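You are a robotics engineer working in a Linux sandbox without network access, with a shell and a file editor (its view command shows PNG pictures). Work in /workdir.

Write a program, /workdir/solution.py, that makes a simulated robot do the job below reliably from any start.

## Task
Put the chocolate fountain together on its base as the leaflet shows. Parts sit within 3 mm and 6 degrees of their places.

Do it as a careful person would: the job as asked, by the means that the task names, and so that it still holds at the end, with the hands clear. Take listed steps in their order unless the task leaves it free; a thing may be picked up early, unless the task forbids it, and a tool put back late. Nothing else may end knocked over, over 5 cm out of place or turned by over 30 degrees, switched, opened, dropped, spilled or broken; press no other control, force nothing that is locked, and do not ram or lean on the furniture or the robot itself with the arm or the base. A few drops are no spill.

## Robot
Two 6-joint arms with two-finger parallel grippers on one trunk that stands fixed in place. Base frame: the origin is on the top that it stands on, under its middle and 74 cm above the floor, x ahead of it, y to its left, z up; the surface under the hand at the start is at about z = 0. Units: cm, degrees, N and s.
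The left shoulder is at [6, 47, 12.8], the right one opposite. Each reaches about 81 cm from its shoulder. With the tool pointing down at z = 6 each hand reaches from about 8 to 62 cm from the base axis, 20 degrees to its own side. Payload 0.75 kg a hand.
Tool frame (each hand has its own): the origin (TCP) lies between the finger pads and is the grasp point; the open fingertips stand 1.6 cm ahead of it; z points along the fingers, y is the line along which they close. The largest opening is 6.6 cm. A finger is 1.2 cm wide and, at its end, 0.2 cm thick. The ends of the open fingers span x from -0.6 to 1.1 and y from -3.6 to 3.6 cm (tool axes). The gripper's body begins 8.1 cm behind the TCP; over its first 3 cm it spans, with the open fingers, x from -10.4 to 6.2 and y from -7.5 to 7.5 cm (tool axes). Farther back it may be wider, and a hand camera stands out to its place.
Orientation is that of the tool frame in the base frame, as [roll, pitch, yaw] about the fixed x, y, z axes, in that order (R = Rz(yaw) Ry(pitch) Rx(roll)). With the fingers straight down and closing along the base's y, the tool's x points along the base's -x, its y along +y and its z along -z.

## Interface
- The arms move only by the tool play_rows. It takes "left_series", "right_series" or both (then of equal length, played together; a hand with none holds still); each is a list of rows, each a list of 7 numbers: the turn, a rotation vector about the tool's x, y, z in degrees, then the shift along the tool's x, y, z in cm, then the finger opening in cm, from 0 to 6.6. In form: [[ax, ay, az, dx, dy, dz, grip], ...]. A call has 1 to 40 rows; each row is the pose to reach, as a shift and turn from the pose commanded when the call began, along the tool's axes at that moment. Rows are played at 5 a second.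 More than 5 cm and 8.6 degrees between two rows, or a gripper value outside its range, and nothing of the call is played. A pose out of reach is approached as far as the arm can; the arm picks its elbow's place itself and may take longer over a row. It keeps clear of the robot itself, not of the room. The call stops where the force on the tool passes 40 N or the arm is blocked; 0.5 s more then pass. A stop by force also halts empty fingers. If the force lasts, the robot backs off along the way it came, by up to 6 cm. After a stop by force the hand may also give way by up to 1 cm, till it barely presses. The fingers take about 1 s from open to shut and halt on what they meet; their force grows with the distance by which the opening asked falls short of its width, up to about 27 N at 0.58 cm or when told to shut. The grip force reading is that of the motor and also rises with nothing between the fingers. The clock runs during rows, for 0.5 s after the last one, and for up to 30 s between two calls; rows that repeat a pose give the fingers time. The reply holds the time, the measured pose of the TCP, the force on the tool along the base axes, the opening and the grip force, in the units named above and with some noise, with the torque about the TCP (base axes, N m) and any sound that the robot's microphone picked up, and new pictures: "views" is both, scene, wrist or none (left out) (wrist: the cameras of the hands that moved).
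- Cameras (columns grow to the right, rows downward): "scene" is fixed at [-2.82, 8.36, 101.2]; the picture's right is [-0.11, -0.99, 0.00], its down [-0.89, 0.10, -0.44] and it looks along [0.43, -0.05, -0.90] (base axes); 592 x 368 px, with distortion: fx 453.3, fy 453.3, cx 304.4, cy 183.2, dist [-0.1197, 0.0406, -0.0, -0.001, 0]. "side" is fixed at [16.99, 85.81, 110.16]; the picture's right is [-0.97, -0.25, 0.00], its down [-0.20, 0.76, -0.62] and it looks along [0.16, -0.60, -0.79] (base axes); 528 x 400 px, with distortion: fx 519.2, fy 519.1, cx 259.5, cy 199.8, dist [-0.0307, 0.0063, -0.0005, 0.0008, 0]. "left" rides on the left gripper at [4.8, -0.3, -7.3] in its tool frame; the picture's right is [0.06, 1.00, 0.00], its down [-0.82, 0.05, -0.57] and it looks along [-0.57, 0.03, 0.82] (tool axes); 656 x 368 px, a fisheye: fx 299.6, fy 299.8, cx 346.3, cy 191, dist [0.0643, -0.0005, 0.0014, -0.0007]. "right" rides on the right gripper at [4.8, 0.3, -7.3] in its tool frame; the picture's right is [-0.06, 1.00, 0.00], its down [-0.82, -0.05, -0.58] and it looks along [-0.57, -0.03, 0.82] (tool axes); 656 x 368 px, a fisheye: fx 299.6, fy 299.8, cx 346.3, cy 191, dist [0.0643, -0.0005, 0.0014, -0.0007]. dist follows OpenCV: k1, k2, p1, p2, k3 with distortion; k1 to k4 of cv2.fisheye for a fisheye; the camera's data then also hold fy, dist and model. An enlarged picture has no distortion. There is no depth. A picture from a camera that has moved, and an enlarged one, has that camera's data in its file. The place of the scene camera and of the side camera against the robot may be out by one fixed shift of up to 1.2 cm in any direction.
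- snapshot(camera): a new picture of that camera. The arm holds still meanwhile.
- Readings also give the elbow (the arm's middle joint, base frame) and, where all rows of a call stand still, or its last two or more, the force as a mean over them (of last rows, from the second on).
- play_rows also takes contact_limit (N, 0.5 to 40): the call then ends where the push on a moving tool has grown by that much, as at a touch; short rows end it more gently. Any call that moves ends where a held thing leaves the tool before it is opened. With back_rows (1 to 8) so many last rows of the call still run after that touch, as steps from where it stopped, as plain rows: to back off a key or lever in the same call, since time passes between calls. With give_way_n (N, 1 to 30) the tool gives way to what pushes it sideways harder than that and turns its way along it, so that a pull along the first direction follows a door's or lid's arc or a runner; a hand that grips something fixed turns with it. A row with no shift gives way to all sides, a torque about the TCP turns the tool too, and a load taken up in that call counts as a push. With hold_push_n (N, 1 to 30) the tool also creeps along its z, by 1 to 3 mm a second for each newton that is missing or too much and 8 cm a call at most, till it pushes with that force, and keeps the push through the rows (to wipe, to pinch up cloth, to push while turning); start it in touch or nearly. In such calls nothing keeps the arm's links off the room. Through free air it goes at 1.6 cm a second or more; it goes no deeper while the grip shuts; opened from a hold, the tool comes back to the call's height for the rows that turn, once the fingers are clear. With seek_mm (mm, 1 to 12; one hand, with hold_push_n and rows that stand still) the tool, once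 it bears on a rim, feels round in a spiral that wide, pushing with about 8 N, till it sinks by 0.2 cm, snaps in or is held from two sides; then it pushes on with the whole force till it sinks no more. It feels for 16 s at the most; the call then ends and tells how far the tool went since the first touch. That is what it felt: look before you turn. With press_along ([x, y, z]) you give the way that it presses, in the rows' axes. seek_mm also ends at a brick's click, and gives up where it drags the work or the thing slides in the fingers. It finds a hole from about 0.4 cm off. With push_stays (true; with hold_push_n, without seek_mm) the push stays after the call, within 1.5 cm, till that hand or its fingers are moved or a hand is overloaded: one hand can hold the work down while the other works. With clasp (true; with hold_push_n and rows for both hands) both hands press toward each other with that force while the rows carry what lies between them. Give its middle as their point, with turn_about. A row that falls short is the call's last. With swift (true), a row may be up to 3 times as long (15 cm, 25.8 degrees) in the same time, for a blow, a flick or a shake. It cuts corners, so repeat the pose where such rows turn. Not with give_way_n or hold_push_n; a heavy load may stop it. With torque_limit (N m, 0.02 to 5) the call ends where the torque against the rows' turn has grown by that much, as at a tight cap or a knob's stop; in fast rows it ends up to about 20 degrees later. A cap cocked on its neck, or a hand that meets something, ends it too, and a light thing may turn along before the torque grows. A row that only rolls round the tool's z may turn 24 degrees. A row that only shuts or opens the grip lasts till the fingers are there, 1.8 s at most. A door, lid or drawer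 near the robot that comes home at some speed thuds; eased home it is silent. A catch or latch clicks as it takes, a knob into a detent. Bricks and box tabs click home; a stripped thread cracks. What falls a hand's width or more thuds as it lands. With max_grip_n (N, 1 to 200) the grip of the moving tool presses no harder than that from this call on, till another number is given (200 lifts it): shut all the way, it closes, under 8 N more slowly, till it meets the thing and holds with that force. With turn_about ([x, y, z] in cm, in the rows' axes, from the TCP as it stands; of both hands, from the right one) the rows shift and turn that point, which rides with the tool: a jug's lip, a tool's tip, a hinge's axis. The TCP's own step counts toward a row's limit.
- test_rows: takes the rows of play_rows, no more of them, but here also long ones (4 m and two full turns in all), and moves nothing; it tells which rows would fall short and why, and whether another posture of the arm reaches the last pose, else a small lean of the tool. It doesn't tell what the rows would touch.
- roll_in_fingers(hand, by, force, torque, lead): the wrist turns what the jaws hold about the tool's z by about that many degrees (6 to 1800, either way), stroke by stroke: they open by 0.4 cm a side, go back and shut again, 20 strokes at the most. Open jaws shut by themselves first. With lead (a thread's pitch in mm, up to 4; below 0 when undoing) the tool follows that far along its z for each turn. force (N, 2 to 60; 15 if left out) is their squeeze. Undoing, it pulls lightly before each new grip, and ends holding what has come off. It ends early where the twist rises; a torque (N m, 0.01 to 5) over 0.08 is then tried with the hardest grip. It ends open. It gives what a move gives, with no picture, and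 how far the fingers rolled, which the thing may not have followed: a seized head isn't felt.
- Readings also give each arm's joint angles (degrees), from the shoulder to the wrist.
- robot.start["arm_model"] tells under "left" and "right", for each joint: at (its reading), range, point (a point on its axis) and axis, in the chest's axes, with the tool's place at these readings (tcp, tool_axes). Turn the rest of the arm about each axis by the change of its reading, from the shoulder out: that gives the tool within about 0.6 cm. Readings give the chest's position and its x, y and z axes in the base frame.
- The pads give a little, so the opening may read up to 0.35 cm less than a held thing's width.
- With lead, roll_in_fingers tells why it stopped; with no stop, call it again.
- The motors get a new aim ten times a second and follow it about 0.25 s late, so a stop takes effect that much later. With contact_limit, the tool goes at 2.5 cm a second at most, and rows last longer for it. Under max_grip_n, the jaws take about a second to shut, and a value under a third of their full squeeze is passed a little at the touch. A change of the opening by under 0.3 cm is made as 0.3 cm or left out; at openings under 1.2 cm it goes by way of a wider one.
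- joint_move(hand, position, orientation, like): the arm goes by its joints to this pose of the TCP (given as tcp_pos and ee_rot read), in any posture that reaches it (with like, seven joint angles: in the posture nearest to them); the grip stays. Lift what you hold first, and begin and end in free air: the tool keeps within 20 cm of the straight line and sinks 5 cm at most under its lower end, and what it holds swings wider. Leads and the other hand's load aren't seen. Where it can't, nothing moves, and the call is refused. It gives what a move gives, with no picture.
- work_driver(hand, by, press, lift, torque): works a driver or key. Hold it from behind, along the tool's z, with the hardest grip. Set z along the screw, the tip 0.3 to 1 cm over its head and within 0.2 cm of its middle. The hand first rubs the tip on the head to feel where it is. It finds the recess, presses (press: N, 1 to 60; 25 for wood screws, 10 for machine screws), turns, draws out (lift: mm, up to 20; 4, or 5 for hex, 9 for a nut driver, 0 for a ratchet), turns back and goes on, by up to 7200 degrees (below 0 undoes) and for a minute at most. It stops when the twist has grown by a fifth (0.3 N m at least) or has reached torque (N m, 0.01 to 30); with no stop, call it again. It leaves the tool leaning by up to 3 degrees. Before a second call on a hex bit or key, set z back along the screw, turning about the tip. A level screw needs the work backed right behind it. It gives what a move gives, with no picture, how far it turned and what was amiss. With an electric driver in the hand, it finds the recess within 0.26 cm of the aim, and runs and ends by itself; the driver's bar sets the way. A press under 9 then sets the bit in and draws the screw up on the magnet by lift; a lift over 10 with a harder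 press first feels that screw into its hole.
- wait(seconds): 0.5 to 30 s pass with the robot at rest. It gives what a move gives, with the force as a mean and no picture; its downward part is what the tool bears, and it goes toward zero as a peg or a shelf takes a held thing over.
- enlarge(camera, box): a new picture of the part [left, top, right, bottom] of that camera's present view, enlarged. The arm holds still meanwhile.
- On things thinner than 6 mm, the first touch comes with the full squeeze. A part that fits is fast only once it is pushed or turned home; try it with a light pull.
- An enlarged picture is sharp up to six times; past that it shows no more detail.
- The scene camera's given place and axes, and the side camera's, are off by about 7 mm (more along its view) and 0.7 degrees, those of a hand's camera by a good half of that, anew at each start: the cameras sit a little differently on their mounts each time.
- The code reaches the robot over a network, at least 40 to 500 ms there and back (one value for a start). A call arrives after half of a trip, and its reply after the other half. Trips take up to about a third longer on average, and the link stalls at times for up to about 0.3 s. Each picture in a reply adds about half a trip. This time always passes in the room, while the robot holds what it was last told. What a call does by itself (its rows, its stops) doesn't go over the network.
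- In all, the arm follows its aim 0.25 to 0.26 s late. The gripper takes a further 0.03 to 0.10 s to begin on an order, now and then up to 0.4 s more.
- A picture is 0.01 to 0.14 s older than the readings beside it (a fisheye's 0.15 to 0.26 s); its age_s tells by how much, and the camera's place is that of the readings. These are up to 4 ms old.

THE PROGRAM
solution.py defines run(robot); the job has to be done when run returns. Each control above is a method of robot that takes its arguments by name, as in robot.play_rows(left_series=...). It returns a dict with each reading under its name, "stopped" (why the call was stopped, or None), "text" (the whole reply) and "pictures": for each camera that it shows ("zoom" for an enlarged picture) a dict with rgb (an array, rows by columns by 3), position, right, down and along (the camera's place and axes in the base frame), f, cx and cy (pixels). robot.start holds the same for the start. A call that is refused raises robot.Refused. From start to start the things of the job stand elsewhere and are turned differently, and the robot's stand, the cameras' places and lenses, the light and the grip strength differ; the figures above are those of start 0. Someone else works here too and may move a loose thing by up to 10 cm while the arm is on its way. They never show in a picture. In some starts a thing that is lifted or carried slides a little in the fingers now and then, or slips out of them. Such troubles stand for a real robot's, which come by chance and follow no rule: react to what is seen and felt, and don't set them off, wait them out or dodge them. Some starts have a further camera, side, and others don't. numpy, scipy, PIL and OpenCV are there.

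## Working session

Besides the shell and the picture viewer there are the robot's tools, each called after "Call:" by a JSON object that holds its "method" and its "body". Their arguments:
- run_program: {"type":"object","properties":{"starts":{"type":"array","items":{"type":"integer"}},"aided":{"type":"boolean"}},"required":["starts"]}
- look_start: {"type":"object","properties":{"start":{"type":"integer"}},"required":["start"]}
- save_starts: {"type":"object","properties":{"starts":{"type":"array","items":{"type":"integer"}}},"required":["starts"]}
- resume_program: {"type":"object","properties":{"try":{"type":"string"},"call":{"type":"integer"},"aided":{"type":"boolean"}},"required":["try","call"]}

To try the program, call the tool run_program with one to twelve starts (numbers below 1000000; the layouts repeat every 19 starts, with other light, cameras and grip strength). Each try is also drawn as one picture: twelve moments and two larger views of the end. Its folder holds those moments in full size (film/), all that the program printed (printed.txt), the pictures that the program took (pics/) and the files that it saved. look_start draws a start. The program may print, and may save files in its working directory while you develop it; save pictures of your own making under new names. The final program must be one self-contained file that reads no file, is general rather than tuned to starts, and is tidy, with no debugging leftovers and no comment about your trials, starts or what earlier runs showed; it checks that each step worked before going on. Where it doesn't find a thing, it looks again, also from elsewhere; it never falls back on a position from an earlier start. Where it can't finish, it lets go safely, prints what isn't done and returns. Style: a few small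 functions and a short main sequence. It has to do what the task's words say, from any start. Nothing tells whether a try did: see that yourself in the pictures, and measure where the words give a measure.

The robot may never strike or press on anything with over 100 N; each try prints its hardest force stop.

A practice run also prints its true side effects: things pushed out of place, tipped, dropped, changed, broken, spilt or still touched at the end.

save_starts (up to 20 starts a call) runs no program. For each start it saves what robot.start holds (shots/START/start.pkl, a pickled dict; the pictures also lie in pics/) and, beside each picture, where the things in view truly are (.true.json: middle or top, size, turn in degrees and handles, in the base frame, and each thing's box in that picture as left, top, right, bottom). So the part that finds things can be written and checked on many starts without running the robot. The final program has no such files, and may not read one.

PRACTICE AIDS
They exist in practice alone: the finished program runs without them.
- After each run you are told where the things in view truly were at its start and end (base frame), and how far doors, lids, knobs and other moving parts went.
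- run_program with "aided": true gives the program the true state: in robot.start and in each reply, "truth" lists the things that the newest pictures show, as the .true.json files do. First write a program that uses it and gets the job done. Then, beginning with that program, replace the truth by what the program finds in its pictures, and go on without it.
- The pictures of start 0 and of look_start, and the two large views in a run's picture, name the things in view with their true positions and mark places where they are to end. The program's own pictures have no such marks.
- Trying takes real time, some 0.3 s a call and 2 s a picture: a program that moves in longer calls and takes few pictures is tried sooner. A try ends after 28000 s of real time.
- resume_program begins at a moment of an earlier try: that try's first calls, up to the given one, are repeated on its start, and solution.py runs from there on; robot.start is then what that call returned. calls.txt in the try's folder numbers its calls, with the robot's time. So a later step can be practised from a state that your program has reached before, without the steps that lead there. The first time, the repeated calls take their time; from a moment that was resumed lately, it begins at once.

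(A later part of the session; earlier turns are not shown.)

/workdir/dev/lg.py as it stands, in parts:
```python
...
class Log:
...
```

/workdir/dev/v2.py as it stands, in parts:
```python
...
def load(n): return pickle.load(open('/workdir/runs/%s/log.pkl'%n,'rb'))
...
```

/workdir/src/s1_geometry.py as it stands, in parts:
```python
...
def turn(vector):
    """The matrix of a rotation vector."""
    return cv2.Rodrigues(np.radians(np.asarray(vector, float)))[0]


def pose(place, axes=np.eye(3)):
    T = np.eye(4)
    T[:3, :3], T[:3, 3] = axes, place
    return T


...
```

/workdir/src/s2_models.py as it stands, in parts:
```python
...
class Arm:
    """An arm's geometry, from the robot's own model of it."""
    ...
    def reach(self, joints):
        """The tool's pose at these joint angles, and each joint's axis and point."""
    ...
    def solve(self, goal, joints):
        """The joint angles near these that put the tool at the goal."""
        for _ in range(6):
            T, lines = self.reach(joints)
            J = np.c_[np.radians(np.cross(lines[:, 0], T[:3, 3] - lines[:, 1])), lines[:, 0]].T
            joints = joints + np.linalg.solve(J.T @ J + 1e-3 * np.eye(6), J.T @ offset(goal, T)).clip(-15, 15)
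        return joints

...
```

View /workdir/view/c3_c.png

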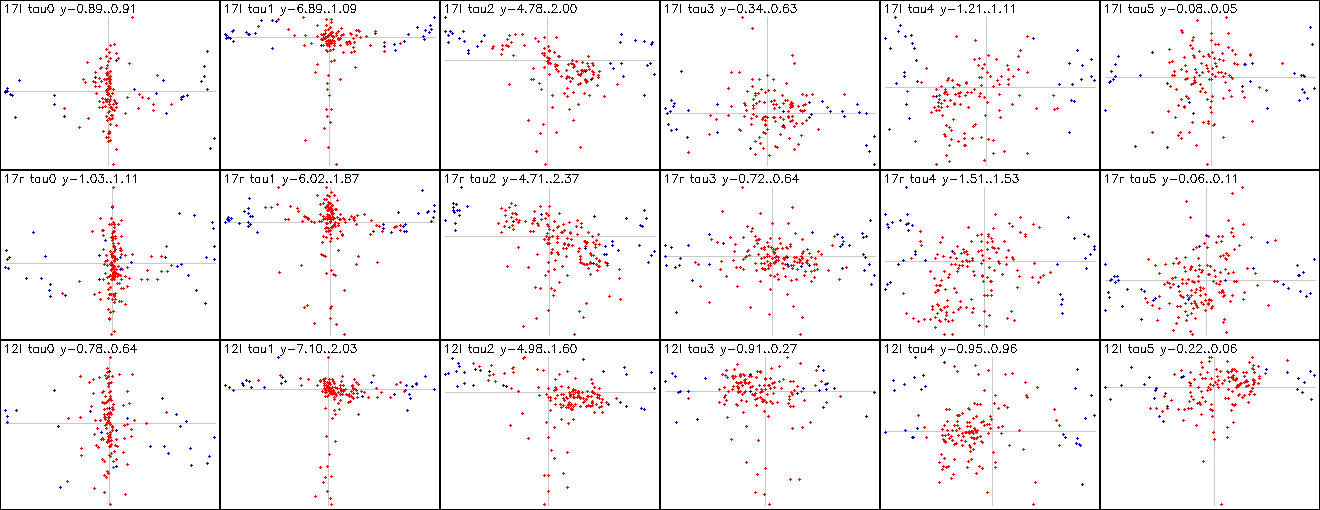

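```bash
cd /workdir/dev; cat > j3.py <<'E'
from lg import *
g=Log('007_start17'); st=pickle.load(open(f'/workdir/shots/17/start.pkl','rb')); h='left'
a=Arm(st,h); rd=lambda e:pose(e[h+'_tcp_pos'],Rotation.from_euler('xyz',e[h+'_ee_rot'],degrees=True).as_matrix())
prev=st
np.set_printoptions(precision=2,formatter={'float':lambda v:'%5.2f'%v})
for e in g.L:
    if e['kind']!='call': continue
    if 60<=e['n']<=104:
        q=np.array(prev[h+'_joint angles'])[a.used]; F=a.reach(q)[0]; dc=np.zeros(6); k='-'
        if e['call']=='play_rows' and h+'_series' in e['args']:
            r=e['args'][h+'_series'][-1]; dc=a.solve(F@pose(r[3:6],turn(r[:3])),q)-q; k=str(len(e['args'][h+'_series']))
        dm=a.solve(F@np.linalg.inv(rd(prev))@rd(e),q)-q
        print(e['n'],k,e['stack'][-11:].ljust(11),'%.1f'%(e['clock']-prev['clock']),dc,dm)
    prev=e
E
python3 j3.py
```

```text
60 3 /lower/move 1.3 [-0.32 -0.04  1.58  0.02 -1.56 -0.18] [-0.23 -0.05  1.49  0.07 -1.40 -0.56]
61 3 /lower/move 1.2 [-0.09  0.13  1.35 -0.09 -1.53  0.49] [-0.06 -0.01  1.98 -0.16 -2.24  0.34]
62 2 settle/move 1.0 [-0.04  0.21 -0.05  0.06  0.05  0.20] [-0.03  0.03  0.02  0.07  0.05  0.14]
63 2 settle/move 1.0 [-0.01  0.18 -0.07 -0.02  0.01  0.07] [ 0.02  0.12  0.01 -0.10 -0.02  0.06]
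64 - ook/picture 0.0 [ 0.00  0.00  0.00  0.00  0.00  0.00] [ 0.00  0.00 -0.00 -0.00  0.00  0.00]
65 - ook/picture 0.0 [ 0.00  0.00  0.00  0.00  0.00  0.00] [ 0.00  0.00 -0.00 -0.00  0.00  0.00]
66 3 /lower/move 2.0 [-0.04  0.15  0.36  0.07 -0.56  0.01] [-0.04  0.06  0.10  0.09 -0.28 -0.05]
67 3 /lower/move 1.2 [-0.00  0.11  0.40 -0.03 -0.44  0.07] [-0.03  0.18  0.41 -0.02 -0.60  0.04]
68 3 /lower/move 1.2 [ 0.04  0.02  0.54 -0.03 -0.48  0.09] [ 0.02 -0.01  0.42 -0.08 -0.49  0.20]
69 3 /lower/move 1.2 [ 0.02  0.07  0.43  0.04 -0.35 -0.07] [-0.12  0.06  0.44  0.36 -0.25 -0.13]
70 3 /lower/move 1.2 [ 0.14  0.10  0.46 -0.36 -0.65  0.11] [-0.01  0.14  0.69 -0.14 -0.91  0.05]
71 3 /lower/move 1.2 [ 0.15  0.11  0.43 -0.25 -0.53  0.14] [ 0.08  0.04  0.29 -0.17 -0.40  0.19]
72 3 /lower/move 1.3 [ 0.07  0.12  0.39 -0.10 -0.43 -0.01] [ 0.10  0.28  0.11 -0.32 -0.02  0.26]
73 3 /lower/move 1.2 [-0.03 -0.06  0.72  0.20 -0.96 -0.23] [ 0.11  0.00  0.59 -0.17 -0.98 -0.01]
74 3 /lower/move 1.2 [-0.14  0.02  0.51  0.35 -0.42 -0.17] [-0.18 -0.06  0.10  0.43 -0.24 -0.54]
75 3 /lower/move 1.2 [ 0.04  0.09  0.39 -0.08 -0.17  0.37] [ 0.03 -0.37  0.69 -0.13 -0.80  0.16]
76 3 /lower/move 1.3 [ 0.00  0.45 -0.28  0.05  0.62  0.22] [ 0.02  0.02 -0.05 -0.04  0.18  0.50]
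77 3 /lower/move 1.2 [-0.01  0.44 -0.23  0.09  0.43 -0.29] [-0.01  0.09 -0.15  0.03  0.16 -0.04]
78 2 place/move  1.0 [-0.00 -0.33 -1.55  0.09  1.87 -0.18] [-0.01  0.43 -0.96  0.11  1.74 -0.01]
79 2 ce/set_grip 1.2 [ 0.00  0.00  0.00 -0.00  0.00  0.00] [ 0.04  0.46  0.11  0.20  0.70 -0.37]
80 8 place/move  2.2 [ 0.86 -6.43 -6.98  0.12 13.43 -0.20] [ 0.50 -5.25 -6.49  0.22 13.31 -0.32]
81 - ook/picture 0.0 [ 0.00  0.00  0.00  0.00  0.00  0.00] [-0.00  0.00 -0.00  0.00 -0.00 -0.00]
82 - ook/picture 0.0 [ 0.00  0.00  0.00  0.00  0.00  0.00] [-0.00  0.00 -0.00  0.00 -0.00 -0.00]
83 16 travel/move 4.8 [-85.80 -39.66 31.06  4.48 23.64 -12.89] [-88.38 -40.05 32.23  6.93 23.30 -15.33]
84 2 travel/move 1.1 [ 2.06  0.19 -0.94 -2.48  0.41  1.96] [ 1.31  0.15 -0.88 -2.16  0.32  1.36]
85 - travel/move 2.0 [ 0.00  0.00  0.00  0.00  0.00  0.00] [ 0.02 -0.02 -0.07  0.00 -0.02  0.02]
86 - travel/move 1.2 [ 0.00  0.00  0.00  0.00  0.00  0.00] [ 0.08  0.03 -0.04 -0.10  0.01  0.06]
87 - ook/picture 0.0 [ 0.00  0.00  0.00  0.00  0.00  0.00] [-0.00  0.00 -0.00  0.00  0.00 -0.00]
88 - travel/move 1.6 [ 0.00  0.00  0.00  0.00  0.00  0.00] [ 0.03 -0.02 -0.04  0.00  0.06  0.03]
89 - ook/picture 0.0 [ 0.00  0.00  0.00  0.00  0.00  0.00] [-0.00  0.00 -0.00  0.00  0.00 -0.00]
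90 - pick/move   2.1 [ 0.00  0.00  0.00  0.00  0.00  0.00] [ 0.00  0.05 -0.08 -0.00  0.03 -0.00]
91 - ook/picture 0.0 [ 0.00  0.00  0.00  0.00  0.00  0.00] [-0.00 -0.00  0.00  0.00 -0.00 -0.00]
92 - pick/move   1.9 [ 0.00  0.00  0.00  0.00  0.00  0.00] [-0.00 -0.06  0.00  0.00 -0.05 -0.00]
93 - settle/move 1.0 [ 0.00  0.00  0.00  0.00  0.00  0.00] [ 0.01  0.02 -0.01  0.00 -0.00  0.01]
94 - settle/move 1.0 [ 0.00  0.00  0.00  0.00  0.00  0.00] [-0.00  0.00 -0.02 -0.00  0.02 -0.00]
95 - settle/move 1.0 [ 0.00  0.00  0.00  0.00  0.00  0.00] [ 0.01  0.06 -0.09  0.00  0.02  0.01]
96 - settle/move 1.0 [ 0.00  0.00  0.00  0.00  0.00  0.00] [ 0.00  0.00  0.00  0.00 -0.00  0.00]
97 - settle/move 1.1 [ 0.00  0.00  0.00  0.00  0.00  0.00] [-0.02  0.01 -0.03 -0.00  0.02 -0.02]
98 - ck/set_grip 1.9 [ 0.00  0.00  0.00  0.00  0.00  0.00] [ 0.01  0.02 -0.03  0.00  0.02  0.01]
99 - pick/move   1.6 [ 0.00  0.00  0.00  0.00  0.00  0.00] [-0.00  0.00  0.00  0.00  0.00 -0.00]
100 - ook/picture 0.0 [ 0.00  0.00  0.00  0.00  0.00  0.00] [-0.00  0.00  0.00 -0.00 -0.00 -0.00]
101 25 travel/move 6.2 [61.78 22.47 -14.45 23.29 -23.35 -57.96] [61.67 22.71 -13.70 22.59 -23.20 -57.60]
102 2 travel/move 1.0 [ 0.11 -0.24 -0.74  0.70 -0.11 -0.35] [ 0.35  0.03 -0.67  0.48 -0.14 -0.54]
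103 - ook/picture 0.0 [ 0.00  0.00  0.00  0.00  0.00  0.00] [-0.00  0.00 -0.00 -0.00  0.00  0.00]
104 - travel/move 3.9 [ 0.00  0.00  0.00  0.00  0.00  0.00] [-0.02  0.02 -0.17  0.05  0.04 -0.06]
```

```bash
cd /workdir/dev; python3 lg.py 007_start0 36 47 | cut -c1-190; echo; python3 lg.py 007_start12 38 62 | cut -c1-190; echo; python3 lg.py 007_start17 38 56 | cut -c1-190
```

```text
 36 R brate/park/travel/move r2  c[0.19 0.05 0.27] p[25.92 -57.15 27.77] F[-1 0 -3] g6.59  
 37 L pick/travel/move       r14 c[14.88 -33.80 -5.14] p[38.71 22.15 24.41] F[-2 2 -2] g4.61  
 38 L pick/travel/move       r3  c[-0.12 -0.41 -4.64] p[38.75 21.58 20.41] F[1 -1 2] g4.61  
 39  see left  auger  ok  0.66 n523  m1   d[0.01 -0.14 0.02][0.2 0.0 0.3] err[-0.25 -0.45 0.03] tilt 0.2/0
 40  see left  auger  ok  0.64 n563  m3   d[-0.00 0.00 0.08][0.1 0.1 -0.1] err[-0.25 -0.46 0.04] tilt 0.3/0
 41 L pick/move              r6  c[1.58 1.18 -6.25] p[40.34 22.78 14.14] F[1 0 2] g4.61  
 42  see left  auger  ok  0.65 n519  m1   d[0.09 -0.02 -0.03][0.0 -0.0 -0.0] err[-0.21 -0.45 0.02] tilt 0.3/0
 43 L pick/move              r5  c[1.01 0.58 -2.84] p[41.54 23.47 11.33] F[-0 -0 2] g4.61  
 44 L pick/settle/move       r2  c[0.08 0.16 -0.95] p[41.61 23.64 10.38] F[0 0 1] g4.61  
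 45 L pick/set_grip          r2  c[0.00 0.00 0.00] p[41.64 23.73 10.28] F[-1 -0 3] g2.29  
 46 L pick/move              r5  c[0.11 -0.04 3.00] p[41.30 23.81 11.87] F[0 -1 -2] g2.34 aug[-15.12 4.61 -3.50] t1.5 
 47  see left  auger  NO  0.40 n521  m53  d[0.54 -0.26 -0.90][-1.4 -4.8 0.3] err[-0.18 -0.56 1.22] tilt 1.7/3

 38 L pick/travel/move       r11 c[6.50 -27.34 -7.30] p[35.43 28.70 24.55] F[-2 2 -2] g4.60  
 39 L pick/travel/move       r3  c[0.52 -0.13 -4.79] p[35.92 28.14 20.08] F[0 -1 2] g4.60  
 40  see left  auger  ok  0.65 n532  m3   d[0.21 -0.22 0.08][-0.1 -0.0 -2.5] err[-0.56 -0.02 0.03] tilt 0.3/0
 41 L pick/travel/move       r2  c[-0.09 0.20 -0.25] p[35.87 28.37 19.77] F[0 -0 0] g4.60  
 42  see left  auger  ok  0.65 n551  m0   d[0.02 0.01 -0.01][0.1 0.1 -0.5] err[-0.54 -0.03 0.03] tilt 0.3/0
 43 L pick/move              r5  c[2.24 0.98 -5.47] p[37.83 29.17 14.25] F[0 -1 1] g4.60  
 44  see left  auger  ok  0.65 n505  m1   d[0.02 -0.03 -0.07][-0.1 0.1 -0.3] err[-0.52 -0.03 0.01] tilt 0.2/0
 45 L pick/move              r5  c[1.11 0.39 -2.92] p[38.87 29.32 11.35] F[0 -0 2] g4.60  
 46 L pick/settle/move       r3  c[0.32 0.25 -0.95] p[39.17 29.44 10.41] F[0 -0 2] g4.60  
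 47 L pick/set_grip          r2  c[0.00 0.00 0.00] p[39.18 29.51 10.34] F[0 -1 4] g2.29  
 48 L pick/move              r5  c[-0.07 -0.27 2.98] p[38.90 29.78 12.30] F[0 1 -3] g2.29 aug[4.37 15.46 -3.16] t1.3 
 49  see left  auger  ok  0.55 n573  m1   d[0.14 0.01 -0.03][-0.4 -0.3 -0.8] err[-0.41 -0.00 -0.04] tilt 1.0/1
 50 R lace/watch/travel/move r26 c[-47.53 -18.36 -11.74] p[36.37 -5.67 24.58] F[-3 -4 -2] g6.60  
 51 R lace/watch/travel/move r2  c[-0.23 0.08 0.82] p[36.08 -5.34 24.83] F[-1 -1 -1] g6.60  
 52  see right base   ok  0.69 n858  m2   d[0.17 -0.09 0.20][0.3 0.1 -0.3] err[-0.65 0.09 0.08] tilt 0.1/0
 52  see right pin    ok  0.62 n34   m0   d[0.02 0.01 -0.01][-0.0 0.1 0.2] 
 53 L place/travel/move      r10 c[-0.64 -1.01 17.44] p[38.80 29.86 30.46] F[-2 1 -2] g2.29 aug[4.51 15.45 14.98] t0.2 
 54 L place/travel/move      r11 c[-4.00 -14.49 -11.63] p[34.91 14.51 19.94] F[-2 4 -2] g2.29 aug[0.17 0.28 4.46] t0.3 
 55 L ce/line_up/settle/move r2  c[-0.14 -0.23 0.04] p[34.99 14.28 20.04] F[-2 4 -1] g2.29 aug[0.25 0.03 4.57] t0.3 
 56 L ce/line_up/settle/move r2  c[-0.21 -0.00 -0.07] p[34.71 14.05 20.01] F[-1 3 -2] g2.29 aug[-0.10 -0.24 4.53] t0.2 
 57 L ce/line_up/settle/move r2  c[0.09 0.22 -0.02] p[34.74 14.06 20.00] F[0 0 1] g2.29 aug[-0.08 -0.22 4.53] t0.2 
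 58  see right auger  ok  0.64 n438  m0   d[-0.01 0.03 0.04][0.5 -0.3 1.7] err[-0.59 -0.05 0.10] tilt 0.4/0
 58  see right pin    ok  0.41 n50   m7   d[0.03 -0.06 -0.02][0.2 0.1 0.3] 
 58  see right base   ok  0.73 n604  m8   d[0.02 -0.13 0.04][-0.0 -0.0 0.0] err[-0.64 0.09 0.08] tilt 0.1/0
 59  see left  auger  ok  0.60 n634  m1   d[0.02 -0.02 0.05][-0.2 -0.2 -0.9] err[-0.61 0.00 0.10] tilt 0.3/0
 59  see left  pin    ok  0.66 n61   m0   d[-0.03 0.03 -0.00][0.0 0.0 0.3] 
 59  see left  base   ok  0.79 n353  m1   d[-0.03 0.00 0.03][0.1 0.2 -0.2] err[-0.61 0.08 0.08] tilt 0.1/0
 60 L place/lower/move       r3  c[0.17 0.24 -0.78] p[34.86 14.25 19.04] F[1 -2 0] g2.29 aug[-0.02 0.05 3.65] t0.4 
 61 L place/lower/move       r2  c[0.05 0.06 -0.79] p[34.85 14.27 18.01] F[2 -2 0] g2.29 aug[-0.02 0.02 2.62] t0.1 
 62 L ce/line_up/settle/move r2  c[0.04 0.03 -0.52] p[34.80 14.28 17.52] F[2 -2 -0] g2.29 aug[-0.07 -0.01 2.13] t0.1 

 38 L pick/travel/move       r15 c[18.17 -36.96 -3.59] p[38.19 17.70 24.56] F[-2 4 -2] g4.61  
 39 L pick/travel/move       r3  c[0.18 -0.68 -4.72] p[38.48 17.27 20.14] F[2 -1 2] g4.61  
 40  see left  auger  ok  0.67 n518  m5   d[0.14 -0.09 0.10][1.0 -0.2 -0.0] err[0.04 -0.40 0.06] tilt 0.2/0
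 41  see left  auger  ok  0.64 n565  m1   d[-0.02 -0.01 0.04][0.3 -0.0 0.2] err[0.05 -0.42 0.06] tilt 0.3/0
 42 L pick/move              r6  c[1.61 0.58 -5.95] p[40.05 18.03 14.26] F[-0 1 1] g4.61  
 43  see left  auger  ok  0.65 n516  m2   d[0.07 -0.02 -0.09][0.1 0.0 -0.2] err[0.08 -0.42 0.04] tilt 0.2/0
 44 L pick/move              r5  c[0.91 0.58 -3.02] p[41.08 18.73 11.36] F[0 0 2] g4.61  
 45 L pick/settle/move       r3  c[0.23 0.18 -0.97] p[41.29 18.92 10.39] F[-0 -1 0] g4.61  
 46 L pick/set_grip          r2  c[0.00 0.00 0.00] p[41.34 18.95 10.37] F[0 -1 5] g2.28  
 47 L pick/move              r5  c[0.04 0.15 3.00] p[41.17 19.20 11.94] F[0 0 -3] g2.28 aug[10.06 13.06 -3.46] t1.9 
 48  see left  auger  ok  0.59 n584  m2   d[0.18 -0.03 -0.06][-0.5 -0.7 -0.9] err[0.16 -0.42 -0.03] tilt 1.1/1
 49 R lace/watch/travel/move r29 c[-42.17 -17.18 -3.04] p[40.31 -14.88 24.86] F[-4 -2 -2] g6.60  
 50 R lace/watch/travel/move r2  c[-0.08 0.16 0.54] p[40.14 -14.56 25.37] F[-3 -2 -2] g6.60  
 51  see right base   ok  0.71 n777  m1   d[0.20 -0.13 -0.05][-0.1 -0.2 -0.2] err[-0.03 -0.26 0.07] tilt 0.1/0
 51  see right pin    ok  0.80 n42   m0   d[0.00 -0.00 0.01][-0.0 0.0 0.1] 
 52 L place/travel/move      r5  c[-0.07 0.53 7.74] p[41.20 19.15 19.69] F[0 -0 -2] g2.28 aug[10.26 12.87 4.24] t0.9 
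 53 L place/travel/move      r17 c[-16.24 2.65 0.77] p[34.31 4.65 21.00] F[-2 3 -1] g2.28 aug[0.27 0.36 5.51] t0.8 
 54 L place/travel/move      r2  c[-0.07 -0.53 -0.99] p[34.35 4.07 20.03] F[-1 4 -1] g2.28 aug[0.07 -0.15 4.54] t0.2 
 55 L ce/line_up/settle/move r2  c[-0.09 0.10 -0.04] p[34.35 4.06 20.04] F[-1 2 -2] g2.28 aug[0.07 -0.16 4.55] t0.2 
 56 L ce/line_up/settle/move r2  c[-0.09 0.11 -0.05] p[34.26 4.15 19.98] F[0 2 0] g2.28 aug[-0.02 -0.01 4.49] t0.1 
```

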